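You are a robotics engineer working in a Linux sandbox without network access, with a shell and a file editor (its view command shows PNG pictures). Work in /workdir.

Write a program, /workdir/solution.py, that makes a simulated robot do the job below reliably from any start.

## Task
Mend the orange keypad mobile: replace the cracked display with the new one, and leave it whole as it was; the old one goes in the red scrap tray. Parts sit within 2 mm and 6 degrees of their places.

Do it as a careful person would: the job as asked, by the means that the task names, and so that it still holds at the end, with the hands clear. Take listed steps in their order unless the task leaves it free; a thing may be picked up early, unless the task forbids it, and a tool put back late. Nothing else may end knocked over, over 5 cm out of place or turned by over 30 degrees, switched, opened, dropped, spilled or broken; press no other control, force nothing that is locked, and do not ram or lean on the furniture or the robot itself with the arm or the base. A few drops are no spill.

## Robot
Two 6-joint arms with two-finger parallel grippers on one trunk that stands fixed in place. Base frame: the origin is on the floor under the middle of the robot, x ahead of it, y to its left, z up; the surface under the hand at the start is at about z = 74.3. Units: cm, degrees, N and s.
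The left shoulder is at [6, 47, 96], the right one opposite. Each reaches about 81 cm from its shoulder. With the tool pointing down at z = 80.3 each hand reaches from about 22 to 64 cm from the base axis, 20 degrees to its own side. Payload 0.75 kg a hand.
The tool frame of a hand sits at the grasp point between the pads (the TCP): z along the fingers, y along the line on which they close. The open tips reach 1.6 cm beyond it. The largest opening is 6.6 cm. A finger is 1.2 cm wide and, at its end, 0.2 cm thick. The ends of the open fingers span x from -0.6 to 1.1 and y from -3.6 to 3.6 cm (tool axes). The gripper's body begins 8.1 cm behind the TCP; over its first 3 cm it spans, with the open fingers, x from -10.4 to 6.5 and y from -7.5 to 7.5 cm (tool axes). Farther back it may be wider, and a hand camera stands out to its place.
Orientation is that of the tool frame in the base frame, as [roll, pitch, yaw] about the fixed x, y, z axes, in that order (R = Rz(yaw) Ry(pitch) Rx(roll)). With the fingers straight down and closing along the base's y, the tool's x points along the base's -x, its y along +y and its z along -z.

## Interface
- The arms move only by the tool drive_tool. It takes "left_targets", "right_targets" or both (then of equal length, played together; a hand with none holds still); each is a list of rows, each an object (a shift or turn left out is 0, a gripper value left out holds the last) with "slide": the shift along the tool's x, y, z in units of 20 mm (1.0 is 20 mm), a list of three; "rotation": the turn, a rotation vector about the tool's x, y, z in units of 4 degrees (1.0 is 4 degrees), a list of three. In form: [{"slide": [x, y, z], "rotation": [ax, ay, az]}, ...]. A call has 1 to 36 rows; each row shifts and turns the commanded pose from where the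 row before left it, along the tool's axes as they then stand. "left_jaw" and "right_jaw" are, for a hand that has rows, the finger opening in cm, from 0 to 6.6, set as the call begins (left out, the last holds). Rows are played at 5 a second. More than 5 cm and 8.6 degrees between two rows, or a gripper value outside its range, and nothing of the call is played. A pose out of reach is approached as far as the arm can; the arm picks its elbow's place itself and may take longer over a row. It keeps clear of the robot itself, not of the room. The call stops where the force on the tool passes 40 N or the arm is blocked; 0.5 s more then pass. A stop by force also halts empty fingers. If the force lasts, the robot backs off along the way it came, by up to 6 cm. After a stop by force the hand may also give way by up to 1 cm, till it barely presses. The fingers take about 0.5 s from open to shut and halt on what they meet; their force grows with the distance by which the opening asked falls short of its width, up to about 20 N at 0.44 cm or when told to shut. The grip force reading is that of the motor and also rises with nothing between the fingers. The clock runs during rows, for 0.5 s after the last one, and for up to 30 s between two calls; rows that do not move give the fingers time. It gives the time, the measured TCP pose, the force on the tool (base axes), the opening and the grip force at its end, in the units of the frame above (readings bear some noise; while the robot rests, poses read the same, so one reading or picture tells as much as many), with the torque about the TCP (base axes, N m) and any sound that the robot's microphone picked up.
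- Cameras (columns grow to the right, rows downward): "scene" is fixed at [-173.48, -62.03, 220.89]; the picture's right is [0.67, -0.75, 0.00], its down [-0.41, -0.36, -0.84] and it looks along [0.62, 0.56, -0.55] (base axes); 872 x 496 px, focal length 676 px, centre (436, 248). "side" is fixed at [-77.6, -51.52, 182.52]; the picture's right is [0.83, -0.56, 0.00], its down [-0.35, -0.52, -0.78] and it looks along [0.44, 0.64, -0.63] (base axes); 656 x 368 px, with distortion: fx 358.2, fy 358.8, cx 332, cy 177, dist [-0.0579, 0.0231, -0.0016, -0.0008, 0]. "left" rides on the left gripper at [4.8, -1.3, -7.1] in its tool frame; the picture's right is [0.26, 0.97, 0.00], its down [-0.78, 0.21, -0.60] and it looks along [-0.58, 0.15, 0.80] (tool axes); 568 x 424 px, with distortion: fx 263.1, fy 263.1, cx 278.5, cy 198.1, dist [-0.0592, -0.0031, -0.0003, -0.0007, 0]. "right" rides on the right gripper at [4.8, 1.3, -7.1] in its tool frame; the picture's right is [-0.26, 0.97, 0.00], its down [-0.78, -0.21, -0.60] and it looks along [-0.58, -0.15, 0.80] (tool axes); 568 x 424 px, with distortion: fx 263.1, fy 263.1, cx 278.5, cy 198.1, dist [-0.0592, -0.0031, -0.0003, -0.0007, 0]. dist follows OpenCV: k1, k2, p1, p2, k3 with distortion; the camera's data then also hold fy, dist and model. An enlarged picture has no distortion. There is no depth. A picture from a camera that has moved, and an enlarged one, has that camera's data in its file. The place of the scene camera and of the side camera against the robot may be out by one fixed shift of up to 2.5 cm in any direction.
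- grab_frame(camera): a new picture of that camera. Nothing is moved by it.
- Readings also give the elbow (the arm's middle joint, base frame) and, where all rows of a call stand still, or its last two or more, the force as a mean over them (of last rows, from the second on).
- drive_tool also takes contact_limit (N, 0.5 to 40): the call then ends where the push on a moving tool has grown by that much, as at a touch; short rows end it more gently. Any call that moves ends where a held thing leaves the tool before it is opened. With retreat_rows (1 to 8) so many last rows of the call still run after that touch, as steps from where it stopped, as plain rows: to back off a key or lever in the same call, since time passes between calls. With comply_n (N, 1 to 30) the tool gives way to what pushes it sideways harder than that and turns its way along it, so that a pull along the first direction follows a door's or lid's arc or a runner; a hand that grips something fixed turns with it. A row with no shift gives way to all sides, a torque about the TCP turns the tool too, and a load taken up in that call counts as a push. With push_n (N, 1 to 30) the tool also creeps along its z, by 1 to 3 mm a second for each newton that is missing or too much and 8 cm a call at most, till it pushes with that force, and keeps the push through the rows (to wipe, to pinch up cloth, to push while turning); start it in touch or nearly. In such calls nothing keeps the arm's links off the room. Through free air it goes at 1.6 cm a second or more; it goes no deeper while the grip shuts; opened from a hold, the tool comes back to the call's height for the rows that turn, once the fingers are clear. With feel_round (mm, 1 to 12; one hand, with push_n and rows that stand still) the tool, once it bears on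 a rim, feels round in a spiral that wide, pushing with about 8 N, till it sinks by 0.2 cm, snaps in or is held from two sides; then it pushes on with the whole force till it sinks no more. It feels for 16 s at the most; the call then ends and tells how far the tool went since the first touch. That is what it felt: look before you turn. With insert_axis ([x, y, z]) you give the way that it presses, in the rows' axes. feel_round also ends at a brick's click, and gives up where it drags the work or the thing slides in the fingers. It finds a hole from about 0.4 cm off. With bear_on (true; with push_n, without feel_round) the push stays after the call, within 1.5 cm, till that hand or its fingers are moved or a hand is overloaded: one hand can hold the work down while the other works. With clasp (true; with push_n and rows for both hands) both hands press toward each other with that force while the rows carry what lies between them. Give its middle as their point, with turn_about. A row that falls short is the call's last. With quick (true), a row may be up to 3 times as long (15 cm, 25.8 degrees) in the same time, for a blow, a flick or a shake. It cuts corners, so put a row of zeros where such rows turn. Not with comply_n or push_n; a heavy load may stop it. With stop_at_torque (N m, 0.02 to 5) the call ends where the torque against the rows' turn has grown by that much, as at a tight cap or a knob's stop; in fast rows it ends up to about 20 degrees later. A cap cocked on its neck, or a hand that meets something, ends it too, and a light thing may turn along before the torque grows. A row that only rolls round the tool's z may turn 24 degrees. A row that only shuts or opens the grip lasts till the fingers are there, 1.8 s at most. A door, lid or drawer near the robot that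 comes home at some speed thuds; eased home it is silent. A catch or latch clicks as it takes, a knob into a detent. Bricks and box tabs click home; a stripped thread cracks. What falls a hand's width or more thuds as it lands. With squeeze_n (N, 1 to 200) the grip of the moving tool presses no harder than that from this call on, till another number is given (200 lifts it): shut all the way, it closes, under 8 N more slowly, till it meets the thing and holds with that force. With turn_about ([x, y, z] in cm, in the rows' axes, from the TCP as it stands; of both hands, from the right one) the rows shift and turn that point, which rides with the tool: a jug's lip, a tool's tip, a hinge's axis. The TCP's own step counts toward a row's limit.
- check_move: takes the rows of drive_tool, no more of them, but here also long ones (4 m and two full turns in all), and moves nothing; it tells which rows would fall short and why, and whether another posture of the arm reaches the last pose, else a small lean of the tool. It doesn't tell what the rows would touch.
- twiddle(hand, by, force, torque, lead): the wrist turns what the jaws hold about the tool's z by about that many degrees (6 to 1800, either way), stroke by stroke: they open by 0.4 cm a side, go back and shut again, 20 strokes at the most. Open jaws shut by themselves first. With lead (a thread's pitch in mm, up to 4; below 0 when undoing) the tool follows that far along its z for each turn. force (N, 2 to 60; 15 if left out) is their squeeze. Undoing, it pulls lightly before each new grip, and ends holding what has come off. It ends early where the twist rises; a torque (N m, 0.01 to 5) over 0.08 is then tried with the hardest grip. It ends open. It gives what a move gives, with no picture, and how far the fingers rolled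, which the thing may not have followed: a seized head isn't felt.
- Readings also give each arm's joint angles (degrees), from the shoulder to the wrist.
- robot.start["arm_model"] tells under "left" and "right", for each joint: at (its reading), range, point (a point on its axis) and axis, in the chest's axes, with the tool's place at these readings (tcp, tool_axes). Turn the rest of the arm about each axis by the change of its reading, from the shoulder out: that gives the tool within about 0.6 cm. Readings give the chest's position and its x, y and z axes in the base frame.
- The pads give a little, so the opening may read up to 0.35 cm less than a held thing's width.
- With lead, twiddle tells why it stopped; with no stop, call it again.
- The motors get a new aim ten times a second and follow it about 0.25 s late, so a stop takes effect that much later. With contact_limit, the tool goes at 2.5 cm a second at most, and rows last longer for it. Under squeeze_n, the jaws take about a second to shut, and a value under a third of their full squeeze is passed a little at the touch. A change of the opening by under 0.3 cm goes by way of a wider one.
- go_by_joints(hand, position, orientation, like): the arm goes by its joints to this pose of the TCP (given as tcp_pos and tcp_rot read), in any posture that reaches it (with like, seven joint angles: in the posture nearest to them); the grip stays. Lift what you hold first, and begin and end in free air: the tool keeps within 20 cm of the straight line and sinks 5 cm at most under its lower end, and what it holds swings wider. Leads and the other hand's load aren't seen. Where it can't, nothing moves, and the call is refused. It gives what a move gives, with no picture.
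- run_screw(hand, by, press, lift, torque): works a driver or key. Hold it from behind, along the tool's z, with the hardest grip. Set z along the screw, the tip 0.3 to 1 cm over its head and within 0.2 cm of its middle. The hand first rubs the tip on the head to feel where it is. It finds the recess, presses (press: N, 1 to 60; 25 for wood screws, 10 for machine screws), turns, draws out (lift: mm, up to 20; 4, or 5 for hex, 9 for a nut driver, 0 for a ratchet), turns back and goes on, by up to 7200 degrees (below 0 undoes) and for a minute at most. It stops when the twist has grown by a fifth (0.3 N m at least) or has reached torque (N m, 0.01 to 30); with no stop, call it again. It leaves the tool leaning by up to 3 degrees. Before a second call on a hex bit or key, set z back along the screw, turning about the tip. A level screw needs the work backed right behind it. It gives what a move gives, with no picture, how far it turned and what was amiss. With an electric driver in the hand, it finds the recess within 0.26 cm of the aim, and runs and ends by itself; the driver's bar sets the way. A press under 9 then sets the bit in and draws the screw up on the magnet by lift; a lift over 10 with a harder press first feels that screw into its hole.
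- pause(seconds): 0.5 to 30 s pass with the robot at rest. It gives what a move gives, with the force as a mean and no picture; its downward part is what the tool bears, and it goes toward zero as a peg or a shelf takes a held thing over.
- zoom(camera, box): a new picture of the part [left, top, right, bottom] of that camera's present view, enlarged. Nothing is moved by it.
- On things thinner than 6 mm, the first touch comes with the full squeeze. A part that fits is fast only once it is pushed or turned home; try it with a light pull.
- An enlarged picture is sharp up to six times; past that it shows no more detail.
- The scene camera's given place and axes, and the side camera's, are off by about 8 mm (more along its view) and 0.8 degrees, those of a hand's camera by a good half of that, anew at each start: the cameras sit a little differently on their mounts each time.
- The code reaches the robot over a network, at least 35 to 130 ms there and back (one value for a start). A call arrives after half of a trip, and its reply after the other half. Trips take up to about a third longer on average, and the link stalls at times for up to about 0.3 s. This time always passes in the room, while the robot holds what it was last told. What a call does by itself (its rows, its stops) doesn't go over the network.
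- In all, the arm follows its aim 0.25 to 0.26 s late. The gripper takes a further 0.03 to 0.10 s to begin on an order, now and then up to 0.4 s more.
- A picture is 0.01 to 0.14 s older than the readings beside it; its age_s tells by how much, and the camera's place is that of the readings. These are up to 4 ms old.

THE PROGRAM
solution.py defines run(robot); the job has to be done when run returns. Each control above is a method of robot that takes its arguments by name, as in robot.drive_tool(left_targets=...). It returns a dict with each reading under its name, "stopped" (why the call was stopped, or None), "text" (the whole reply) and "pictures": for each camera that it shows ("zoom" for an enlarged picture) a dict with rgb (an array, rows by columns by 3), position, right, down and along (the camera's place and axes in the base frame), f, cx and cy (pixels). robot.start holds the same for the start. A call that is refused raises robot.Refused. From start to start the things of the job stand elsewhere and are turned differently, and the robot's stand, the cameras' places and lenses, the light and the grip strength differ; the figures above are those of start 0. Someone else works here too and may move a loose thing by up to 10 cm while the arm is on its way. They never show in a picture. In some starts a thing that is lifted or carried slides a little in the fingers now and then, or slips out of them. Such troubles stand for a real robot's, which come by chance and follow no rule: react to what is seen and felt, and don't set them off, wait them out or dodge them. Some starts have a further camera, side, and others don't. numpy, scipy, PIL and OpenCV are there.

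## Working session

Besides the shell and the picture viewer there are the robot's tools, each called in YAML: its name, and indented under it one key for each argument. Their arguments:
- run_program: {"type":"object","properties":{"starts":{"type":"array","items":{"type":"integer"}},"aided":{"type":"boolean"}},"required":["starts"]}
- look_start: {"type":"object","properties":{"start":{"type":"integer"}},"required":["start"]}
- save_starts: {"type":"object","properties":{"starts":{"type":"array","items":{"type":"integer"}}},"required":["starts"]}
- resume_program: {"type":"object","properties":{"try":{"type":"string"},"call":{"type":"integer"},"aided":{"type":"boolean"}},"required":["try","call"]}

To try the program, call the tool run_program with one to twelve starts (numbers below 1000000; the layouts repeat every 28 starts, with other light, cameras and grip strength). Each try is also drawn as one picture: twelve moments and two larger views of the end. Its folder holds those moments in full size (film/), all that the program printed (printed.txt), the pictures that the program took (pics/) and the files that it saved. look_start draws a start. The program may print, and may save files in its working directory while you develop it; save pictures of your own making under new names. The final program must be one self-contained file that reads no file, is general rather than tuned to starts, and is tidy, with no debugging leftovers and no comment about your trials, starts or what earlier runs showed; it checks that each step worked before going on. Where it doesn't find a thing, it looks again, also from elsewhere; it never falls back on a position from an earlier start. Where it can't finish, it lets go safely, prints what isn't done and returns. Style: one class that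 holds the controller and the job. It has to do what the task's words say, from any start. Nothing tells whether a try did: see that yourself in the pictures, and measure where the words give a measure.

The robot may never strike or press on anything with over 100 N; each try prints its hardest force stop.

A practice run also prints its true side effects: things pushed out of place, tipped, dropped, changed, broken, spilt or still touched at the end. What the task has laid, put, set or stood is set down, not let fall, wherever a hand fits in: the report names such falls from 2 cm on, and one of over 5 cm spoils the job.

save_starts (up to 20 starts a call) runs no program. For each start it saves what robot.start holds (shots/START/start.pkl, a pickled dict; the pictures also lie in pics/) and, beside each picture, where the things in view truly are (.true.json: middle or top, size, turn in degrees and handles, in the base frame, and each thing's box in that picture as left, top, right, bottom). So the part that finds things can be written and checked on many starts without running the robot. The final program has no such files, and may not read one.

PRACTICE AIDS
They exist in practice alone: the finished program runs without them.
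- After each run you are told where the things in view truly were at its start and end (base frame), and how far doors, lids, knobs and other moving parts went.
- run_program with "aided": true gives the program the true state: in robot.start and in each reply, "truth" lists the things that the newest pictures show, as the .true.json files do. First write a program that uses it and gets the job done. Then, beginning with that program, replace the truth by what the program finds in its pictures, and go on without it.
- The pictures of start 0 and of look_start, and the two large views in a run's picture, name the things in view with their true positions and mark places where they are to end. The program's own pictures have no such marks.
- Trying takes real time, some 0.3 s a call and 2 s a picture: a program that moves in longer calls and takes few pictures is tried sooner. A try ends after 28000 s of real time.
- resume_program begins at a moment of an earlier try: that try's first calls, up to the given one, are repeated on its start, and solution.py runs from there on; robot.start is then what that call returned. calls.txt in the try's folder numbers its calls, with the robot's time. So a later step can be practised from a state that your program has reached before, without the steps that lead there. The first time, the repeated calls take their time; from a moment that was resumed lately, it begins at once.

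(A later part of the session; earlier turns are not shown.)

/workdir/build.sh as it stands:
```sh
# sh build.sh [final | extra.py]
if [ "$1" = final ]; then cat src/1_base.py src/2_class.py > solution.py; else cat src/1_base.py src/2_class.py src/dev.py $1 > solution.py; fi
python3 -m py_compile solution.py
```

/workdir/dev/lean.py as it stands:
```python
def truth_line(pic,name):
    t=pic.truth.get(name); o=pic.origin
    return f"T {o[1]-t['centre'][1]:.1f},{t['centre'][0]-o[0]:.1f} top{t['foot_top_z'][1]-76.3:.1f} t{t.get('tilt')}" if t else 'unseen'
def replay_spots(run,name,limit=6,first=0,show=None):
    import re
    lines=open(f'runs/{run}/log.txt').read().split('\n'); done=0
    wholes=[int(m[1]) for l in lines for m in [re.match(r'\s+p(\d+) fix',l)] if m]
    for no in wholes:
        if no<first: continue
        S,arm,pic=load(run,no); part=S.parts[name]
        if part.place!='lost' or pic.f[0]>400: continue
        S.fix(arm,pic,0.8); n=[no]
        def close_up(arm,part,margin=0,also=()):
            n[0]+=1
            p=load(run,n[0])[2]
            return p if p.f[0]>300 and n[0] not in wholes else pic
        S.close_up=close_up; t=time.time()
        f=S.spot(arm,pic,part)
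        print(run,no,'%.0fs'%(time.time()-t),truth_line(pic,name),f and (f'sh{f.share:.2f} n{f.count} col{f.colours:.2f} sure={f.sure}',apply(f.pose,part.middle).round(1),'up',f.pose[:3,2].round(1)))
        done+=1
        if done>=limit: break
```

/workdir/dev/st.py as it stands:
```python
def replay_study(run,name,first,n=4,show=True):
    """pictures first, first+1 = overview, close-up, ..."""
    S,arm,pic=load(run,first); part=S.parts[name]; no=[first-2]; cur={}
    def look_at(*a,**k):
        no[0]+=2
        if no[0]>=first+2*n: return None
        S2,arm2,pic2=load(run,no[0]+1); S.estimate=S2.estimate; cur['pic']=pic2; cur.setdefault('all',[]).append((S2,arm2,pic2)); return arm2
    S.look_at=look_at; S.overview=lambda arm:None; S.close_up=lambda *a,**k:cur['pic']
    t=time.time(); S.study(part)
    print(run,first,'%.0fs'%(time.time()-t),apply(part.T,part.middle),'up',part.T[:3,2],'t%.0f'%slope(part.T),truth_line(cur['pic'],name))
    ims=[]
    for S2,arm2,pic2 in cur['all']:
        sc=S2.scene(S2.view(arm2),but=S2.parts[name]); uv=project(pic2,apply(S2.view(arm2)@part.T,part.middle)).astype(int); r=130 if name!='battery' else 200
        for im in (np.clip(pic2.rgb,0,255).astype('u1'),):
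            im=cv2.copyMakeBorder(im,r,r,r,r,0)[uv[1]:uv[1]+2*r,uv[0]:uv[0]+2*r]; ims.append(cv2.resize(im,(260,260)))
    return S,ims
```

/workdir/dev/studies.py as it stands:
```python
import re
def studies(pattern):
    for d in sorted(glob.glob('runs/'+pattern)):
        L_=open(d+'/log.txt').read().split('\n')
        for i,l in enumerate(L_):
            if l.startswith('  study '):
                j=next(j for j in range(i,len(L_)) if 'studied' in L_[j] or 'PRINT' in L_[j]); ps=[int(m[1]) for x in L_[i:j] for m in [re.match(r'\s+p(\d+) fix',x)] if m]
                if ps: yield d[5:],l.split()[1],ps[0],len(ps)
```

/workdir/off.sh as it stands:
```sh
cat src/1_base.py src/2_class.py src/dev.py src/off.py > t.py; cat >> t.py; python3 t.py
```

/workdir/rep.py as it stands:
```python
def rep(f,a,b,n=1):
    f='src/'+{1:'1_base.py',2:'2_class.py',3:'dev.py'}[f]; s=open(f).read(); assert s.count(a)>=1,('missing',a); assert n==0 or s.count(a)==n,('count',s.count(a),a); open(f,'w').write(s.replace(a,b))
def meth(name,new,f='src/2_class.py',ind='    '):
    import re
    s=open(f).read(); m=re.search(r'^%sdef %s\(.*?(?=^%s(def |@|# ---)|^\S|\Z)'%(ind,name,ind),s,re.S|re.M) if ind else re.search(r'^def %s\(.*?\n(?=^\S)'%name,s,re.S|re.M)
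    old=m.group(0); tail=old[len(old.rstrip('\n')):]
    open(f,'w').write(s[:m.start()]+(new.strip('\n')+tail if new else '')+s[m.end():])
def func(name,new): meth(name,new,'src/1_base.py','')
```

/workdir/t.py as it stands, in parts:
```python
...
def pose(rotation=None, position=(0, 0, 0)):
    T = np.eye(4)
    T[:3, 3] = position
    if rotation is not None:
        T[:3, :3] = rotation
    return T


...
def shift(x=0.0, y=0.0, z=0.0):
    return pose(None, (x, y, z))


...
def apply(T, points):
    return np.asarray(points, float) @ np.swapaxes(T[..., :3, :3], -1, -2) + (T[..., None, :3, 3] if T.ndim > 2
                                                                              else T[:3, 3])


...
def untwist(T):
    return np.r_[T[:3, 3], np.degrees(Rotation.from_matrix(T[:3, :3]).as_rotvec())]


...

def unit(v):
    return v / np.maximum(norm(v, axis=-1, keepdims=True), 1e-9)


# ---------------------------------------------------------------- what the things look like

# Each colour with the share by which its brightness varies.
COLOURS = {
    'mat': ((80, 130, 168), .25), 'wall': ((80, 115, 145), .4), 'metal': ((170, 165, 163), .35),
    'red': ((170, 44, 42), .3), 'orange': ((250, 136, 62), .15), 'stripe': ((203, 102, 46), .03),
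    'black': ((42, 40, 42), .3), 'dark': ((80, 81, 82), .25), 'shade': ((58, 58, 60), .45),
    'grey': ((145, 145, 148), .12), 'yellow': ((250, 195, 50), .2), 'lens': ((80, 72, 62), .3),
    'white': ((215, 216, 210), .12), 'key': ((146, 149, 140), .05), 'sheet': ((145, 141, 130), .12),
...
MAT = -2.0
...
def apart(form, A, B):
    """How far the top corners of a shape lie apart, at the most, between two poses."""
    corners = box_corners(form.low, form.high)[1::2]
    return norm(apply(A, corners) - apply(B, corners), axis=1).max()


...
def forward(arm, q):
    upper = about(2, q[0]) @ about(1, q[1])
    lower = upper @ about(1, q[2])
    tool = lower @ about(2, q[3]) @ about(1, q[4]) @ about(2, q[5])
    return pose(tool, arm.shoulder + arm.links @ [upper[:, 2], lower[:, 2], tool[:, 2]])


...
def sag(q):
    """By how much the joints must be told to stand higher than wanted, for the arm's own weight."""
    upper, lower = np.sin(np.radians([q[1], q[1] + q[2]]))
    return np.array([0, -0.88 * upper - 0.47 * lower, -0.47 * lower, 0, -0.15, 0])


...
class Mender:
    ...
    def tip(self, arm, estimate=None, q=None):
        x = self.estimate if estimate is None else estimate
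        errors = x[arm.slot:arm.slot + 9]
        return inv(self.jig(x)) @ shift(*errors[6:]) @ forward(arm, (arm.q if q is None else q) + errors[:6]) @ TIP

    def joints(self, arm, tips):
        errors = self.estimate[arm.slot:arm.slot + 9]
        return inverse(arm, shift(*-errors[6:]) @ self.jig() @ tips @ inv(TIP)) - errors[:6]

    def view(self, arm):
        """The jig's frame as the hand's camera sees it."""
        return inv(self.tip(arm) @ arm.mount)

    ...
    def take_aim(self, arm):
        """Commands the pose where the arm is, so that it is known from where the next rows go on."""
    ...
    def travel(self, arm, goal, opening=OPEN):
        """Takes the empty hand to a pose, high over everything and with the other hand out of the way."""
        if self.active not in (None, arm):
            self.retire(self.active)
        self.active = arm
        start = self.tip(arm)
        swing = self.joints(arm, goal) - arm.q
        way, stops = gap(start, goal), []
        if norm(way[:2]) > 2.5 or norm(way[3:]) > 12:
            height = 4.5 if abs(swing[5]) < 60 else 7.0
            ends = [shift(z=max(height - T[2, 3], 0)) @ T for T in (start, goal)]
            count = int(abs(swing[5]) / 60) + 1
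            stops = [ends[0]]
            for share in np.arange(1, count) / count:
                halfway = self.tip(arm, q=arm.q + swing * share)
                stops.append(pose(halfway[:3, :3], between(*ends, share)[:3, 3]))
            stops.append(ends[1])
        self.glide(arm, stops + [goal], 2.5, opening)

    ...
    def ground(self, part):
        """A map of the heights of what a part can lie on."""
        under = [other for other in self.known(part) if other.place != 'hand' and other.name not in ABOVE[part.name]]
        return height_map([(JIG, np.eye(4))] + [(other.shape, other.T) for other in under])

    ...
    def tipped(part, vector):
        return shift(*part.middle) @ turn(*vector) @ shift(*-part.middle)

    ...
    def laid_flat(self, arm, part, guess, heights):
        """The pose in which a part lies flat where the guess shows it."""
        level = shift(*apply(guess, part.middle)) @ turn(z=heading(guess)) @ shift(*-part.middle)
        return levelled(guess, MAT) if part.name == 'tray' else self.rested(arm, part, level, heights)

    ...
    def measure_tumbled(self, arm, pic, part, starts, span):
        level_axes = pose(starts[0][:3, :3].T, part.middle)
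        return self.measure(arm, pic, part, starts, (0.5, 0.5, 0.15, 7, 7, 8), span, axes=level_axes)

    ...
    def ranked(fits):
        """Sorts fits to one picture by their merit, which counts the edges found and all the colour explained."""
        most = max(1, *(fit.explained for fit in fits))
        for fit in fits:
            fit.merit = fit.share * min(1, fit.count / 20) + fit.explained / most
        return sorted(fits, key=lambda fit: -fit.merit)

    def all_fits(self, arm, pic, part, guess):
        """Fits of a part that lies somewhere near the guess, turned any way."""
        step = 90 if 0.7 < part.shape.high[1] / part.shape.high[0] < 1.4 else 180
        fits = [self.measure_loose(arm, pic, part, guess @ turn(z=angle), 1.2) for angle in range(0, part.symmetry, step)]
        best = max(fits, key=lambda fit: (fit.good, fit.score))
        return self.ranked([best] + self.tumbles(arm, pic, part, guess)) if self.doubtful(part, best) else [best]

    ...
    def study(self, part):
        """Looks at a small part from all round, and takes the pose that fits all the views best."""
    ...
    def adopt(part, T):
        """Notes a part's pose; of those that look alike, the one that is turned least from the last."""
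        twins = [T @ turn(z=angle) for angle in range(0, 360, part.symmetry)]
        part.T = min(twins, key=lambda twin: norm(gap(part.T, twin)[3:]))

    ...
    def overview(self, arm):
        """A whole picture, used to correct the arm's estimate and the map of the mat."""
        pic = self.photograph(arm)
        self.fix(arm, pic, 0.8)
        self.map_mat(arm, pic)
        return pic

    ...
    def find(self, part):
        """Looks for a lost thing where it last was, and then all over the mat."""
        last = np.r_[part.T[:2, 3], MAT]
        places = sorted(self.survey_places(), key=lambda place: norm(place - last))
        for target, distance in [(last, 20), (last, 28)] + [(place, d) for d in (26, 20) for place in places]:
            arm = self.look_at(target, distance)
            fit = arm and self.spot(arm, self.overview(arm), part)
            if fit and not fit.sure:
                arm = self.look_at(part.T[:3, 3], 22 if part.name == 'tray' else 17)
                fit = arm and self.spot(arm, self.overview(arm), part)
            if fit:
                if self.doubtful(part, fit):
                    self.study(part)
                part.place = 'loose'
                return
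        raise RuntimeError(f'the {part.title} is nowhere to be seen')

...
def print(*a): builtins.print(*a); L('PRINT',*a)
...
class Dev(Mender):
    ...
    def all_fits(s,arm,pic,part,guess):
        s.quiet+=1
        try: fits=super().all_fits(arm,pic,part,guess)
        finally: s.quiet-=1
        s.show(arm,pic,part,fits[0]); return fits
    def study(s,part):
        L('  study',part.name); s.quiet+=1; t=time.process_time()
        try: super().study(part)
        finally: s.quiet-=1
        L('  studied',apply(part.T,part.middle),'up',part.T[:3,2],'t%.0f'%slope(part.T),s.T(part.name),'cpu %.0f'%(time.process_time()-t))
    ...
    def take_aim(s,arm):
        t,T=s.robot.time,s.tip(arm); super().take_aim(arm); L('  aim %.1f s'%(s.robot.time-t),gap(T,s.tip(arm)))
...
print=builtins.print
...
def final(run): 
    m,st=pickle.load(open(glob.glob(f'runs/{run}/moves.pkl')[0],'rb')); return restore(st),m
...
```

View /workdir/runs/040_start46/film.png

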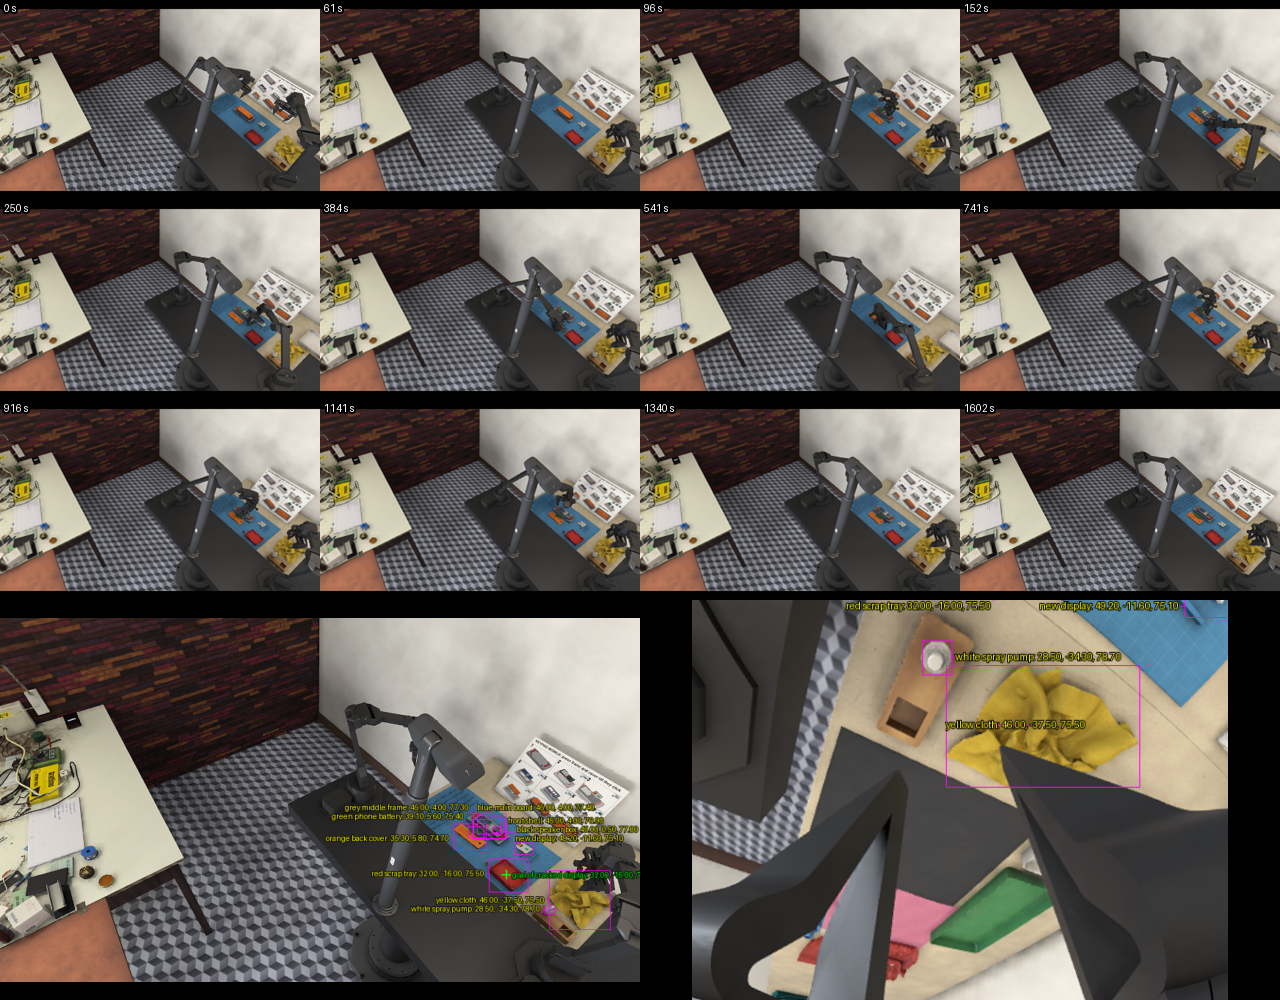

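```bash
cd /workdir && sh off.sh <<'E'
rows=[]
for d in sorted(glob.glob('runs/03[4-9]*'))+sorted(glob.glob('runs/040*')):
    try: S,m=final(d[5:])
    except Exception: continue
    for side,step,held,q0,qg,q,qa,e in m:
        s=1 if side=='left' else -1
        rows.append((d[5:],side,step,qg,q-qg,qg[5]*s,e))
for lo in range(-180,180,20):
    r=[x for x in rows if lo<=x[5]<lo+20]
    if r: E=np.abs([x[4] for x in r]); print(lo,len(r),np.median(E,0),np.percentile(E,95,axis=0), 'fine',sum(x[2]==.5 for x in r))
print()
for x in [x for x in rows if abs(x[4][4])>1.3 or abs(x[4][3])>1.3][:400:4]: print(x[0],x[1][0],x[2],x[3].round(0),x[4].round(1))
E
```

```text
-180 35 [0.12 0.33 0.26 0.13 0.18 0.14] [0.27 0.77 0.9  0.39 0.73 0.31] fine 0
-160 493 [0.07 0.25 0.28 0.15 0.25 0.17] [0.72 0.83 1.09 0.48 0.95 0.78] fine 152
-140 3436 [0.06 0.22 0.26 0.13 0.23 0.16] [0.27 0.73 1.02 0.42 0.74 0.51] fine 1552
-120 974 [0.06 0.25 0.22 0.15 0.22 0.18] [0.32 0.73 0.92 0.51 0.71 0.58] fine 415
-100 165 [0.05 0.18 0.19 0.12 0.21 0.14] [0.31 0.57 0.82 0.54 0.78 0.73] fine 103
-80 599 [0.17 0.26 0.18 0.16 0.23 0.24] [0.82 0.69 0.73 0.61 0.73 0.87] fine 66
-60 175 [0.06 0.21 0.35 0.13 0.27 0.15] [0.19 0.79 1.25 0.37 0.81 0.49] fine 24
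-40 63 [0.08 0.2  0.29 0.13 0.23 0.16] [0.24 0.67 1.02 0.35 0.76 0.41] fine 30
-20 83 [0.06 0.14 0.18 0.16 0.2  0.23] [0.25 0.47 0.71 0.48 0.49 0.82] fine 51
0 25 [0.04 0.36 0.34 0.09 0.3  0.1 ] [0.12 0.65 0.9  0.33 0.65 0.5 ] fine 8
20 161 [0.06 0.23 0.24 0.11 0.2  0.14] [0.2  0.75 0.81 0.37 0.58 0.44] fine 42
40 173 [0.07 0.29 0.3  0.11 0.22 0.18] [0.3  0.73 1.09 0.36 0.74 0.5 ] fine 68
60 46 [0.08 0.2  0.26 0.13 0.2  0.15] [0.22 0.62 0.97 0.66 0.8  0.74] fine 14
80 48 [0.13 0.22 0.21 0.33 0.23 0.25] [0.82 0.46 1.35 1.82 1.65 1.2 ] fine 18
100 86 [0.09 0.2  0.23 0.18 0.25 0.19] [0.35 0.58 0.83 0.64 0.56 0.85] fine 24
120 24 [0.06 0.22 0.22 0.21 0.18 0.11] [0.19 1.08 0.84 0.42 0.64 0.51] fine 4
140 7 [0.08 0.13 0.38 0.23 0.23 0.21] [0.19 0.44 0.48 0.37 0.47 0.38] fine 2
160 20 [0.06 0.18 0.22 0.16 0.2  0.16] [0.16 0.43 0.79 0.38 0.44 0.45] fine 12

034_start11 l 2.5 [ -46.   69.   33.  -12.   70. -132.] [-0.2 -0.7  1.9 -0.3 -1.4  0.4]
035_start10 l 1.3 [ -36.   71.   35.  -11.   65. -122.] [ 0.1 -0.8  1.7  0.1 -1.3 -0.1]
038_start27 l 1.3 [ -47.   72.   28.   -9.   73. -137.] [ 0.2 -1.1  1.5 -0.1 -1.4  0.3]
039_start46 r 2.5 [ 36.  55.  40.  10.  74. 125.] [-0.6  0.8 -3.9 -0.   2.2 -0.1]
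039_start46 r 2.5 [ 36.  55.  41.   9.  74. 125.] [-1.   1.2 -6.2  0.3  3.2 -0.6]
039_start46 r 2.5 [ 36.  55.  41.   9.  74. 125.] [-0.8  1.6 -6.5  0.1  3.4 -0.5]
039_start46 r 2.5 [ 36.  55.  41.   9.  74. 125.] [-0.9  1.3 -6.5  0.2  3.4 -0.5]
039_start46 r 2.5 [ 36.  55.  41.  10.  74. 125.] [-0.9  1.6 -7.1  0.3  3.9 -0.6]
039_start47 r 2.5 [ 41.  25.  92.  13.  54. 125.] [-1.7  1.  -2.9 -0.3  2.5 -1.5]
039_start47 r 2.5 [ 39.  49.  76.  11.  49. -59.] [-1.5  0.3 -2.7 -0.8  2.7 -0.7]
039_start47 r 0.5 [ 36.  51.  79.  21.  43. 109.] [-1.2  0.7 -3.2 -0.9  3.3 -0.2]
039_start47 r 2.5 [ 30.  48.  54.  13.  71. 118.] [-0.6  0.8 -4.  -0.3  2.7  0. ]
039_start47 r 0.5 [ 48.  66.  39. -16.  90. 139.] [-0.8  0.5 -3.4 -0.2  1.7 -1.7]
039_start47 r 2.5 [ 41.  25.  92.  13.  54. 125.] [-1.   0.5 -1.5 -0.4  1.4 -0.8]
039_start47 r 2.5 [ 32.  47.  86.  47.  39. -95.] [-0.8  0.2 -1.  -2.3  1.6  1.4]
039_start47 r 2.5 [ 32.  47.  87.  47.  38. -95.] [-0.8  0.8 -0.7 -1.4  1.   1. ]
040_start46 l 0.5 [-55.  52.  85. -63.  22. -93.] [ 0.2 -0.3  0.2  2.2 -0.  -1.9]
040_start46 l 3.5 [-26.  -2. 109.  -2.  73. -71.] [ 0.1 -0.2 -1.5  0.7  2.  -0.7]
040_start46 l 0.5 [ -55.   69.   38.  -13.   60. -142.] [ 0.1  0.8 -1.7 -0.1  1.4  0.1]
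```

```bash
cd /workdir && grep -h '  !' runs/040_start4[67]/log.txt runs/039_start4[67]/log.txt | grep -v heard | cut -c1-330 | head -12; sh off.sh <<'E'
for run,side in (('040_start46','left'),('039_start46','right')):
    S,m=final(run); a=S.by[side]; on=0
    for i,(sd,step,held,q0,qg,q,qa,e) in enumerate(m):
        if sd!=side: continue
        d=untwist(inv(forward(a,qa-sag(q)))@forward(a,q))
        if abs(q-qg)[2:5].max()>1.6 and not on: on=1; first=i
    k=[i for i,x in enumerate(m) if x[0]==side]; j=k.index(first)
    for i in k[j-5:j+7]:
        sd,step,held,q0,qg,q,qa,e=m[i]; print(run,i,step,held,qg.round(0),(q-qg).round(1),untwist(inv(forward(a,qa-sag(q)))@forward(a,q)).round(1))
E
```

```text
  ! 160.8 stopped in row 2 (right hand): the force on the tool passed its limit at 40 N (the readings are from after the stop); the commanded pose is now the measured one ['stopped in row 2 (right hand): the force on the tool passed its limit at 40 N (the readings are from after the stop); the commanded pose is now the measured 
040_start46 74 2.5 False [-75.  58.  60.  21.  60. -88.] [ 0.2  0.3  0.3 -0.3 -0.8  0.5] [-0.3 -0.4 -0.5  1.2  0.3  0. ]
040_start46 75 0.5 False [-75.  59.  62.  22.  57. -89.] [ 0.2  0.5  0.  -0.2 -0.5  0.4] [-0.3 -0.4 -0.5  1.   0.2 -0.1]
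040_start46 76 0.5 False [-75.  60.  62.  22.  56. -90.] [ 0.2 -0.2  0.1 -0.4  0.4  1. ] [-0.5  0.  -0.8  0.2  0.3  0.2]
040_start46 77 0.5 False [-75.  60.  62.  22.  56. -90.] [ 0.4 -0.3  0.2 -0.6  0.2  0.9] [ 0.1  0.8  0.8 -1.6  0.9  0.5]
040_start46 78 0.7 True [-74.  58.  62.  20.  57. -87.] [ 0.2  0.  -0.3 -0.6  0.8  0.8] [ 0.3  0.5  0.9 -1.4  0.7  0.5]
040_start46 79 1.3 True [-55.  49.  86. -64.  23. -92.] [ 0.4 -0.1 -0.3  3.1  0.5 -2.7] [-0.6  0.   0.3 -0.8 -1.4 -0. ]
040_start46 80 0.5 True [-55.  52.  85. -63.  22. -93.] [ 0.2 -0.3  0.2  2.2 -0.  -1.9] [-0.  -0.1 -0.8 -0.  -0.5  0.1]
040_start46 81 0.5 False [ -55.   50.   85.  -53.   24. -102.] [ 0.2 -0.4  0.   2.6  0.9 -2.6] [-0.7 -0.   0.2 -0.4 -1.3 -0.3]
040_start46 82 2.5 False [ -59.   51.   58.  -11.   58. -146.] [ 0.2 -0.2 -1.   0.2  1.2 -0.1] [ 0.1 -0.2 -0.6 -0.1 -0.2  0.1]
040_start46 83 2.5 False [ -60.   56.   52.   -8.   63. -149.] [ 0.  -0.3  0.4  0.4  0.4 -0.6] [-0.2 -0.  -0.7  0.   0.2 -0.2]
040_start46 84 2.5 False [-57.  55.  54.  -2.  71.  92.] [ 0.3  0.1 -0.4  0.5  0.7 -0.2] [ 0.3  0.1 -1.2 -0.4  0.3 -0. ]
040_start46 85 2.5 False [-61.  49.  64.  -3.  66.  29.] [ 0.3  0.2 -0.7  0.3  0.9 -0. ] [-0.2  0.3 -1.2 -0.3 -0.3  0. ]
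039_start46 44 2.5 False [ 52.  57.  48.   7.  62. 140.] [ 0.2 -0.2  0.4 -0.1 -0.3 -0.1] [ 0.  -0.2  0.1 -0.  -0.1 -0.3]
039_start46 45 2.5 False [ 58.  54.  39. -12.  98. -32.] [ 0.   0.1  0.3 -0.  -0.4  0.2] [-0.1  0.   0.2  0.   0.   0.1]
039_start46 46 2.5 False [ 65.  51.  49.  -9.  92. -23.] [ 0.1  0.4  0.1 -0.1 -0.3 -0. ] [-0.1  0.   0.4  0.   0.2 -0.2]
039_start46 47 2.5 False [ 55.  29.  85. -12.  77. -31.] [ 0.   0.3 -0.3  0.1 -0.1  0.2] [-0.2 -0.   0.  -0.  -0.2  0.1]
039_start46 48 3.5 False [ 28.  -3. 111.  -3.  71.  74.] [-0.1 -0.5  0.2  0.2 -0.1 -0.2] [-0.   0.2  0.1  0.1 -0.  -0.4]
039_start46 51 2.5 False [ 37.  57.  38.  10.  76. 126.] [-0.1 -1.2  2.  -0.1 -1.2 -0.3] [-0.3 -0.1 -0.2 -0.3  0.1 -0.1]
039_start46 52 2.5 False [ 53.  63.  38.   7.  66. 141.] [ 0.1 -0.2  0.4 -0.2 -0.3  0.1] [ 0.  -0.1 -0.1 -0.2 -0.  -0.1]
039_start46 53 3.5 False [ 27.  -3. 111.  -3.  72.  74.] [ 0.3 -0.1 -0.1 -0.3 -0.1  0.5] [ 0.1  0.5  0.1 -0.2 -0.   0.2]
039_start46 59 2.5 False [ 35.  55.  53.  10.  64. 122.] [-0.1 -0.6  0.4 -0.2 -0.2  0.1] [-0.1  0.1 -0.3 -0.4  0.   0. ]
039_start46 60 3.5 False [ 27.  -3. 111.  -3.  71.  74.] [-0.1 -0.2  0.  -0.2 -0.2  0.2] [-0.1  0.4  0.1 -0.3  0.   0.3]
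039_start46 72 2.5 False [ 48.  32.  80.   9.  56. 133.] [-0.1 -0.6  0.7  0.1 -0.3 -0.3] [-0.2 -0.1 -0.1 -0.   0.1 -0.1]
039_start46 73 2.5 False [ 36.  56.  39.   9.  75. 126.] [ 0.  -0.7  0.7 -0.3 -0.5  0.2] [-0.   0.  -0.3 -0.5  0.   0.1]
```

```bash
cd /workdir && sh off.sh <<'E'
for run,side,lo,hi in (('040_start46','left',50,75),('039_start46','right',73,125)):
    S,m=final(run); a=S.by[side]
    for i in range(lo,min(hi,len(m))):
        sd,step,held,q0,qg,q,qa,e=m[i]
        if sd==side: print(run,i,step,int(held),q0.round(0).astype(int),qg.round(0).astype(int),e.round(1))
E
```

```text
040_start46 58 2.5 0 [-25  -3 109  -2  72 -71] [-56  61  42  -2  77  34] [ 0.   0.1 -0.5 -0.2  0.  -0. ]
040_start46 59 2.5 0 [-56  62  41  -2  76  34] [-60  64  37  -2  79 -31] [ 0.1  0.1 -0.3 -0.2  0.  -0.1]
040_start46 60 3.5 0 [-60  64  36  -2  79 -30] [-26  -2 109  -2  73 -71] [ 0.1  0.4 -0.1  0.1 -0.1 -0.2]
040_start46 72 2.5 0 [-26  -2 109  -2  73 -71] [-66  49  65  -2  66  24] [ 0.   0.1 -0.4 -0.1  0.1 -0.1]
040_start46 73 2.5 0 [-66  49  65  -2  65  24] [-70  52  60  -2  68 -41] [-0.   0.1 -0.4 -0.   0.3 -0.2]
040_start46 74 2.5 0 [-70  52  59  -2  68 -41] [-75  58  60  21  60 -88] [-0.1  0.1 -0.5 -0.4 -0.  -0.4]
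039_start46 73 2.5 0 [ 48  31  81   9  56 133] [ 36  56  39   9  75 126] [ 0.1  0.   0.3  0.4  0.  -0.2]
039_start46 74 2.5 0 [ 36  56  39   9  75 126] [ 62  17 120  11  29 142] [-0.2  1.   0.3  0.5  0.2  0.3]
039_start46 75 3.5 0 [ 61  17 119  11  30 141] [ 27  -3 111  -3  71  74] [ 0.1  0.8  0.7  1.2  0.7 -0.1]
039_start46 81 2.5 0 [ 26  -4 109  -3  72  73] [ 35  55  53  11  63 122] [0.1 0.6 1.2 1.1 0.5 0. ]
039_start46 82 3.5 0 [ 35  54  52  10  64 121] [ 27  -3 111  -3  72  74] [ 0.1  0.8  0.5  1.3  0.6 -0.1]
039_start46 89 2.5 0 [ 26  -4 110  -3  71  72] [ 48  32  80   9  56 133] [-0.   0.6  0.9  0.8  0.4  0.4]
039_start46 90 2.5 0 [ 47  32  79   9  57 133] [ 60  52  46   5  68 149] [-0.   0.6  1.4  1.1  0.9  0.5]
039_start46 91 2.5 0 [ 59  52  45   5  69 148] [ 36  56  40   9  74 125] [-0.1  0.8  1.4  0.9  0.8 -0. ]
039_start46 92 3.5 0 [ 36  56  37   9  76 125] [ 27  -4 111  -3  71  74] [-0.   0.6  0.6  1.2  0.8  0.1]
039_start46 98 2.5 0 [ 26  -5 111  -3  71  73] [ 35  54  54  11  63 122] [0.  0.8 1.1 0.9 0.5 0.3]
039_start46 99 2.5 0 [ 35  54  51  11  64 121] [ 59  17 122  13  28 137] [-0.3  1.   0.7  0.8  0.8  0.3]
039_start46 100 3.5 0 [ 58  16 121  13  28 136] [ 27  -4 111  -3  71  73] [-0.1  0.7  0.6  1.3  0.7  0. ]
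039_start46 106 2.5 0 [ 26  -4 109  -3  71  73] [ 60  10 107   7  49 145] [0.1 0.6 0.5 0.6 0.2 0.3]
039_start46 107 2.5 0 [ 59  10 106   7  50 144] [ 48  32  81   9  55 133] [-0.   0.7  1.   0.9  0.6  0.1]
039_start46 108 2.5 0 [ 47  31  80   9  56 133] [ 60  52  47   5  67 149] [-0.1  0.6  1.3  1.1  0.9  0.7]
039_start46 109 2.5 0 [ 59  51  46   5  68 148] [ 36  55  40   9  74 125] [0.  0.8 1.1 0.9 0.4 0.1]
039_start46 110 3.5 0 [ 36  56  37   9  76 125] [ 27  -4 111  -3  71  73] [0.3 0.8 0.6 1.2 0.3 0. ]
039_start46 116 2.5 0 [ 26  -5 111  -3  71  72] [ 35  54  54  11  62 121] [-0.1  0.8  1.4  1.1  0.7  0.2]
039_start46 117 3.5 0 [ 35  54  52  11  64 121] [ 27  -4 111  -3  71  73] [-0.1  0.8  0.6  0.8  0.6 -0.1]
039_start46 123 2.5 0 [ 26  -4 110  -3  72  73] [ 59  10 107   7  49 145] [0.1 0.6 0.5 0.4 0.3 0.5]
039_start46 124 2.5 0 [ 59  10 106   7  50 144] [ 48  32  81   9  55 133] [0.2 0.7 0.9 0.7 0.6 0.1]
```

```bash
cd /workdir && python3 - <<'E'
from rep import *
rep(2,"""        self.active = arm
        start = self.tip(arm)
        swing = self.joints(arm, goal) - arm.q
""","""        self.active = arm
        self.take_aim(arm)
        start = self.tip(arm)
        swing = self.joints(arm, goal) - arm.q
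""")
meth('study','''    def study(self, part, before):
        """Looks at a small part from all round, and takes the pose that fits all the views best.

        Where two fit about as well, the one wins that is turned more like the pose it had before.
        """
        looks, poses = [], [part.T]
        for direction in range(0, 360, 90):
            arm = self.look_at(apply(part.T, part.middle), 18, directions=direction + np.array([0, -30, 30]),
                               leans=(0, -10, 10))
            if arm:
                self.overview(arm)
                pic = self.close_up(arm, part, 2)
                looks.append((copy(arm), pic))
                guess = self.laid_flat(arm, part, part.T, self.ground(part))
                poses += [fit.pose for fit in self.all_fits(arm, pic, part, guess)[:2]]
        if not looks:
            return
        candidates = []
        for T, vector in product(poses, ((0, 0, 0), (180, 0, 0), (0, 180, 0), (0, 0, 180))):
            twin = T @ self.tipped(part, vector)
            if all(apart(part.shape, twin, other) > 0.4 for other in candidates):
                candidates.append(twin)
        table = [[self.measure_tumbled(arm, pic, part, [T], 0.5) for T in candidates] for arm, pic in looks]
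        for fits in table:
            self.ranked(fits)
        self.table = table
        fits = max(zip(*table), key=lambda fits: sum(fit.merit + 0.04 * fit.pose[:3, 2] @ before[:3, 2] for fit in fits))
        best = max(fits, key=lambda fit: fit.score).pose
        sights = [((self.tip(arm) @ arm.mount)[:3, 3], apply(fit.pose, part.middle))
                  for (arm, _), fit in zip(looks, fits) if fit.good]
        self.adopt(part, shift(*crossing(sights, apply(best, part.middle))) @ best)
''')
rep(1,'''def unit(v):
    return v / np.maximum(norm(v, axis=-1, keepdims=True), 1e-9)
''','''def unit(v):
    return v / np.maximum(norm(v, axis=-1, keepdims=True), 1e-9)


def crossing(lines, guess):
    """The shift from a guessed point to where lines, each given by two points, come closest to crossing."""
    weight, pull = 0.02 * np.eye(3), np.zeros(3)
    for a, b in lines:
        across = np.eye(3) - np.outer(unit(b - a), unit(b - a))
        weight, pull = weight + across, pull + across @ (b - guess)
    return np.linalg.solve(weight, pull)
''')
rep(2,"""        last = np.r_[part.T[:2, 3], MAT]
""","""        before, last = part.T, np.r_[part.T[:2, 3], MAT]
""")
rep(2,"self.study(part)\n","self.study(part, before)\n")
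rep(3,"def study(s,part):","def study(s,part,before):")
rep(3,"try: super().study(part)","try: super().study(part,before)")
E
sed -i 's/S.study(part)/S.study(part,np.zeros((4,4)))/' dev/st.py
sh build.sh; (cat dev/lean.py dev/st.py dev/studies.py; cat <<'E'
for a in studies('040*'):
    if a[2] in (171,183,195,209,180,203): continue
    S,i=replay_study(*a)
    R=sorted(((np.mean([f.merit for f in fs]),max(fs,key=lambda f:f.score).pose[:3,2],fs) for fs in zip(*S.table)),key=lambda x:-x[0]); seen=[]
    for m,u,fs in R:
        if all(u@v<.9 for v in seen) and len(seen)<3: seen.append(u); print('     %.2f'%m,u,np.array([f.share for f in fs]),np.array([f.colours for f in fs]))
E
) | sh off.sh
```

```text
040_start46 26 6s [ 6.57 -7.99 -0.95] up [-0.    0.01  1.  ] t1 T 6.7,-7.8 top-1.1 t0
     1.67 [-0.    0.01  1.  ] [0.83 0.38 0.98 0.98] [0.77 0.14 0.7  0.73]
     1.55 [ 0.03  0.03 -1.  ] [0.66 0.67 0.89 0.85] [0.48 0.29 0.51 0.57]
     1.04 [ 0.   -0.99 -0.15] [0.63 0.36 0.51 0.39] [0.46 0.23 0.31 0.43]
040_start46 43 10s [ 9.65 -7.53 -0.9 ] up [ 0.02  1.   -0.  ] t90 T 9.8,-7.3 top-0.8 t90
     1.67 [ 0.02  1.   -0.  ] [0.77 0.57 0.71 0.77] [0.86 0.77 0.77 0.5 ]
     1.36 [-0.02 -1.   -0.  ] [0.89 0.31 0.73 0.77] [ 0.86 -0.18  0.78  0.57]
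040_start46 60 10s [ 7.59 -7.   -1.42] up [ 0.03  0.01 -1.  ] t178 T 7.6,-7.0 top-1.1 t180
     1.85 [ 0.03  0.01 -1.  ] [0.81 0.77 0.98 0.86] [0.86 0.81 0.75 0.81]
     0.87 [ 0.04 -0.02  1.  ] [0.27 0.27 0.29 0.18] [0.61 0.59 0.53 0.28]
040_start46 75 10s [  7.04 -18.06  -1.35] up [ 0.02 -1.    0.02] t89 T 7.0,-18.2 top-0.8 t90
     1.70 [ 0.02 -1.    0.02] [0.57 0.92 0.74 0.56] [0.81 0.77 0.5  0.64]
     1.60 [0.02 1.   0.02] [0.72 0.5  0.69 0.74] [0.81 0.74 0.48 0.57]
040_start46 90 6s [  5.35 -13.54  -0.92] up [-0.03 -0.    1.  ] t2 T 5.4,-13.5 top-1.1 t0
     1.67 [-0.03 -0.    1.  ] [0.91 0.4  0.97 0.99] [0.69 0.12 0.61 0.72]
     1.59 [ 0.03  0.02 -1.  ] [0.7  0.83 1.   0.78] [0.42 0.29 0.44 0.54]
040_start46 107 10s [  8.56 -11.83  -1.18] up [ 0.99 -0.01  0.1 ] t84 T 8.5,-11.9 top-0.8 t90
     1.72 [ 0.99 -0.01  0.1 ] [0.63 0.74 0.85 0.71] [0.7  0.72 0.72 0.72]
     1.65 [-1.    0.03  0.08] [0.86 0.78 0.54 0.7 ] [0.7  0.64 0.64 0.73]
040_start46 157 27s [-0.61 -6.05 -0.35] up [ 0.02 -0.4  -0.91] t156 T -0.5,-5.8 top0.6 t156
     1.58 [ 0.02 -0.4  -0.91] [0.92 0.41 0.63 0.41] [0.78 0.84 0.84 0.79]
     1.42 [-0.02  0.42  0.91] [0.77 0.51 0.83 0.65] [0.4  0.46 0.59 0.56]
     0.88 [ 0.05 -1.    0.03] [0.42 0.26 0.1  0.55] [0.73 0.83 0.61 0.59]
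040_start46 229 14s [ 5.31 -5.59 -0.92] up [ 0.13  0.03 -0.99] t173 T 5.4,-5.3 top-0.3 t143
     1.25 [ 0.13  0.03 -0.99] [0.34 0.29 0.44 0.55] [0.52 0.54 0.44 0.4 ]
     1.16 [0.28 0.96 0.03] [0.33 0.14 0.33 0.58] [0.52 0.62 0.53 0.64]
     0.97 [-0.21 -0.98 -0.04] [0.3  0.36 0.25 0.22] [0.51 0.69 0.49 0.31]
040_start46 247 12s [ 5.48 -5.72 -1.03] up [-0.   -0.05 -1.  ] t177 T 5.6,-5.5 top-1.0 t180
     1.65 [-0.   -0.05 -1.  ] [0.57 0.48 0.63 0.99] [0.67 0.79 0.75 0.64]
     1.30 [ 0.32  0.92 -0.23] [0.21 0.4  0.46 0.86] [0.68 0.78 0.64 0.7 ]
     1.03 [-0.31 -0.95  0.07] [0.41 0.3  0.21 0.32] [0.7  0.62 0.59 0.63]
040_start46 262 11s [  8.31 -12.06  -0.57] up [ 1.    0.01 -0.01] t90 T 8.4,-11.9 top-0.5 t90
     1.84 [ 1.    0.01 -0.01] [0.75 1.   0.82 0.79] [0.69 0.76 0.76 0.71]
     1.58 [-1.   -0.   -0.01] [0.9  0.51 0.45 0.57] [0.67 0.74 0.71 0.69]
040_start47 60 26s [-4.41 -6.94 -0.37] up [ 0.01 -0.   -1.  ] t179 T -4.4,-7.0 top-0.1 t180
     1.85 [ 0.01 -0.   -1.  ] [0.86 0.69 0.93 0.93] [0.86 0.89 0.88 0.89]
     1.41 [ 0.01 -0.03  1.  ] [0.46 0.56 0.7  0.58] [0.64 0.73 0.79 0.71]
040_start47 85 23s [  7.71 -18.28   0.29] up [ 0.01 -1.    0.01] t90 T 7.8,-18.6 top2.0 t90
     1.88 [ 0.01 -1.    0.01] [0.79 0.87 0.99 0.92] [0.74 0.66 0.62 0.6 ]
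     1.77 [0.   1.   0.01] [0.93 0.7  0.92 0.72] [0.68 0.58 0.56 0.56]
040_start47 122 2s [ 6.05 -6.95 -0.79] up [0.01 0.   1.  ] t1 T 6.3,-6.7 top-1.1 t0
     1.70 [0.01 0.   1.  ] [0.28 0.8  0.91 0.97] [0.53 0.73 0.79 0.75]
     1.52 [-0.11 -0.03 -0.99] [0.66 0.58 0.87 0.68] [0.66 0.57 0.57 0.58]
040_start47 137 9s [ 8.21 -9.11 -0.7 ] up [ 0.01 -1.    0.09] t85 T 8.5,-8.8 top-0.8 t90
     1.76 [ 0.01 -1.    0.09] [0.85 0.88 0.56 0.79] [0.86 0.81 0.78 0.7 ]
     1.67 [-0.01  1.   -0.04] [0.81 0.49 0.62 0.89] [0.85 0.79 0.78 0.64]
```

```bash
cd /workdir && python3 - <<'E'
from rep import *
rep(2,"looks.append((copy(arm), pic))","looks.append((copy(self), copy(arm), pic))")
rep(2,"table = [[self.measure_tumbled(arm, pic, part, [T], 0.5) for T in candidates] for arm, pic in looks]","table = [[then.measure_tumbled(arm, pic, part, [T], 0.5) for T in candidates] for then, arm, pic in looks]")
rep(2,"""[((self.tip(arm) @ arm.mount)[:3, 3], apply(fit.pose, part.middle))
                  for (arm, _), fit in""","""[(inv(then.view(arm))[:3, 3], apply(fit.pose, part.middle))
                  for (then, arm, _), fit in""")
E
sh build.sh; cat > dev/st2.py <<'E'
def all_studies(pattern,skip=()):
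  for a in studies(pattern):
    if a[2] in skip: continue
    S,i=replay_study(*a)
    R=sorted(((np.mean([f.merit for f in fs]),max(fs,key=lambda f:f.score).pose[:3,2],fs) for fs in zip(*S.table)),key=lambda x:-x[0]); seen=[]
    for m,u,fs in R:
        if all(u@v<.9 for v in seen) and len(seen)<2: seen.append(u); print('     %.2f'%m,u.round(1),np.array([f.share for f in fs]),np.array([f.colours for f in fs]))
E
(cat dev/lean.py dev/st.py dev/studies.py dev/st2.py; echo "all_studies('040*',(171,183,195,209,180,203))") | sh off.sh
```

```text
040_start46 26 5s [ 6.69 -7.77 -1.42] up [-0.    0.01  1.  ] t1 T 6.7,-7.8 top-1.1 t0
     1.66 [-0.  0.  1.] [0.83 0.37 0.98 0.98] [0.76 0.14 0.69 0.73]
     1.54 [ 0.  -0.1 -1. ] [0.65 0.67 0.87 0.85] [0.48 0.29 0.51 0.57]
040_start46 43 9s [ 9.75 -7.34 -1.3 ] up [ 0.03 -1.    0.05] t87 T 9.8,-7.3 top-0.8 t90
     1.79 [ 0.  -1.   0.1] [0.69 0.99 0.74 0.77] [0.89 0.8  0.77 0.57]
     1.66 [ 0.  1. -0.] [0.78 0.54 0.71 0.77] [0.86 0.77 0.76 0.5 ]
040_start46 60 10s [ 7.57 -6.98 -1.49] up [ 0.03  0.01 -1.  ] t178 T 7.6,-7.0 top-1.1 t180
     1.85 [ 0.  0. -1.] [0.82 0.77 0.98 0.86] [0.87 0.81 0.75 0.81]
     0.87 [ 0. -0.  1.] [0.27 0.27 0.29 0.18] [0.62 0.59 0.53 0.28]
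040_start46 75 8s [  7.   -18.07  -1.44] up [ 0.02 -1.    0.02] t89 T 7.0,-18.2 top-0.8 t90
     1.75 [ 0. -1.  0.] [0.81 0.92 0.74 0.56] [0.84 0.77 0.5  0.64]
     1.57 [0. 1. 0.] [0.68 0.49 0.6  0.74] [0.83 0.74 0.48 0.57]
040_start46 90 4s [  5.48 -13.42  -1.25] up [-0.03 -0.    1.  ] t2 T 5.4,-13.5 top-1.1 t0
     1.69 [-0. -0.  1.] [0.91 0.4  0.97 0.99] [0.7  0.14 0.61 0.72]
     1.58 [ 0.  0. -1.] [0.66 0.84 1.   0.78] [0.43 0.29 0.44 0.54]
040_start46 107 9s [  8.48 -11.86  -1.19] up [ 0.99 -0.    0.1 ] t84 T 8.5,-11.9 top-0.8 t90
     1.77 [ 1.  -0.   0.1] [0.67 0.74 0.99 0.71] [0.76 0.72 0.71 0.72]
     1.64 [-1.   0.   0.1] [0.86 0.78 0.55 0.7 ] [0.71 0.64 0.63 0.73]
040_start46 157 25s [-0.48 -5.82 -0.67] up [ 0.   -0.42 -0.91] t155 T -0.5,-5.8 top0.6 t156
     1.64 [ 0.  -0.4 -0.9] [0.87 0.69 0.69 0.38] [0.78 0.85 0.82 0.73]
     1.42 [-0.   0.4  0.9] [0.82 0.58 0.85 0.65] [0.38 0.46 0.57 0.56]
040_start46 229 12s [ 5.31 -5.59 -0.92] up [ 0.13  0.03 -0.99] t173 T 5.4,-5.3 top-0.3 t143
     1.26 [ 0.1  0.  -1. ] [0.25 0.29 0.43 0.55] [0.55 0.54 0.42 0.4 ]
     1.17 [0.3 1.  0. ] [0.33 0.14 0.33 0.58] [0.44 0.62 0.53 0.64]
040_start46 247 11s [ 5.6  -5.49 -1.51] up [-0.   -0.05 -1.  ] t177 T 5.6,-5.5 top-1.0 t180
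     1.65 [-0. -0. -1.] [0.58 0.45 0.66 0.99] [0.67 0.79 0.74 0.64]
     1.27 [ 0.3  0.9 -0.2] [0.26 0.24 0.46 0.86] [0.68 0.76 0.63 0.7 ]
040_start46 262 11s [  8.37 -11.92  -0.91] up [ 1.    0.01 -0.02] t91 T 8.4,-11.9 top-0.5 t90
     1.89 [ 1.  0. -0.] [0.8  1.   0.98 0.79] [0.71 0.77 0.76 0.71]
     1.57 [-1.  0. -0.] [0.85 0.51 0.45 0.57] [0.66 0.74 0.7  0.69]
040_start47 60 26s [-4.37 -6.96 -0.52] up [ 0.01 -0.01 -1.  ] t179 T -4.4,-7.0 top-0.1 t180
     1.87 [ 0. -0. -1.] [0.92 0.7  0.92 0.93] [0.86 0.88 0.88 0.88]
     1.43 [ 0. -0.  1.] [0.52 0.56 0.7  0.58] [0.66 0.73 0.78 0.71]
040_start47 85 24s [  7.71 -18.28   0.22] up [ 0. -1.  0.] t90 T 7.8,-18.6 top2.0 t90
     1.90 [ 0. -1.  0.] [0.89 0.88 0.99 0.92] [0.75 0.65 0.62 0.6 ]
     1.74 [-0.  1.  0.] [0.99 0.68 0.89 0.64] [0.75 0.66 0.61 0.56]
040_start47 122 2s [ 6.26 -6.71 -1.35] up [0.01 0.01 1.  ] t1 T 6.3,-6.7 top-1.1 t0
     1.91 [0. 0. 1.] [0.8  0.97 0.91 0.97] [0.78 0.77 0.77 0.75]
     1.50 [-0.1 -0.  -1. ] [0.7  0.63 0.84 0.68] [0.71 0.58 0.56 0.58]
040_start47 137 9s [ 8.45 -8.85 -1.32] up [ 0.01 -1.    0.04] t88 T 8.5,-8.8 top-0.8 t90
     1.77 [ 0. -1.  0.] [0.73 0.86 0.76 0.75] [0.86 0.79 0.84 0.7 ]
     1.69 [ 0.  1. -0.] [0.82 0.51 0.75 0.8 ] [0.84 0.78 0.85 0.64]
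```

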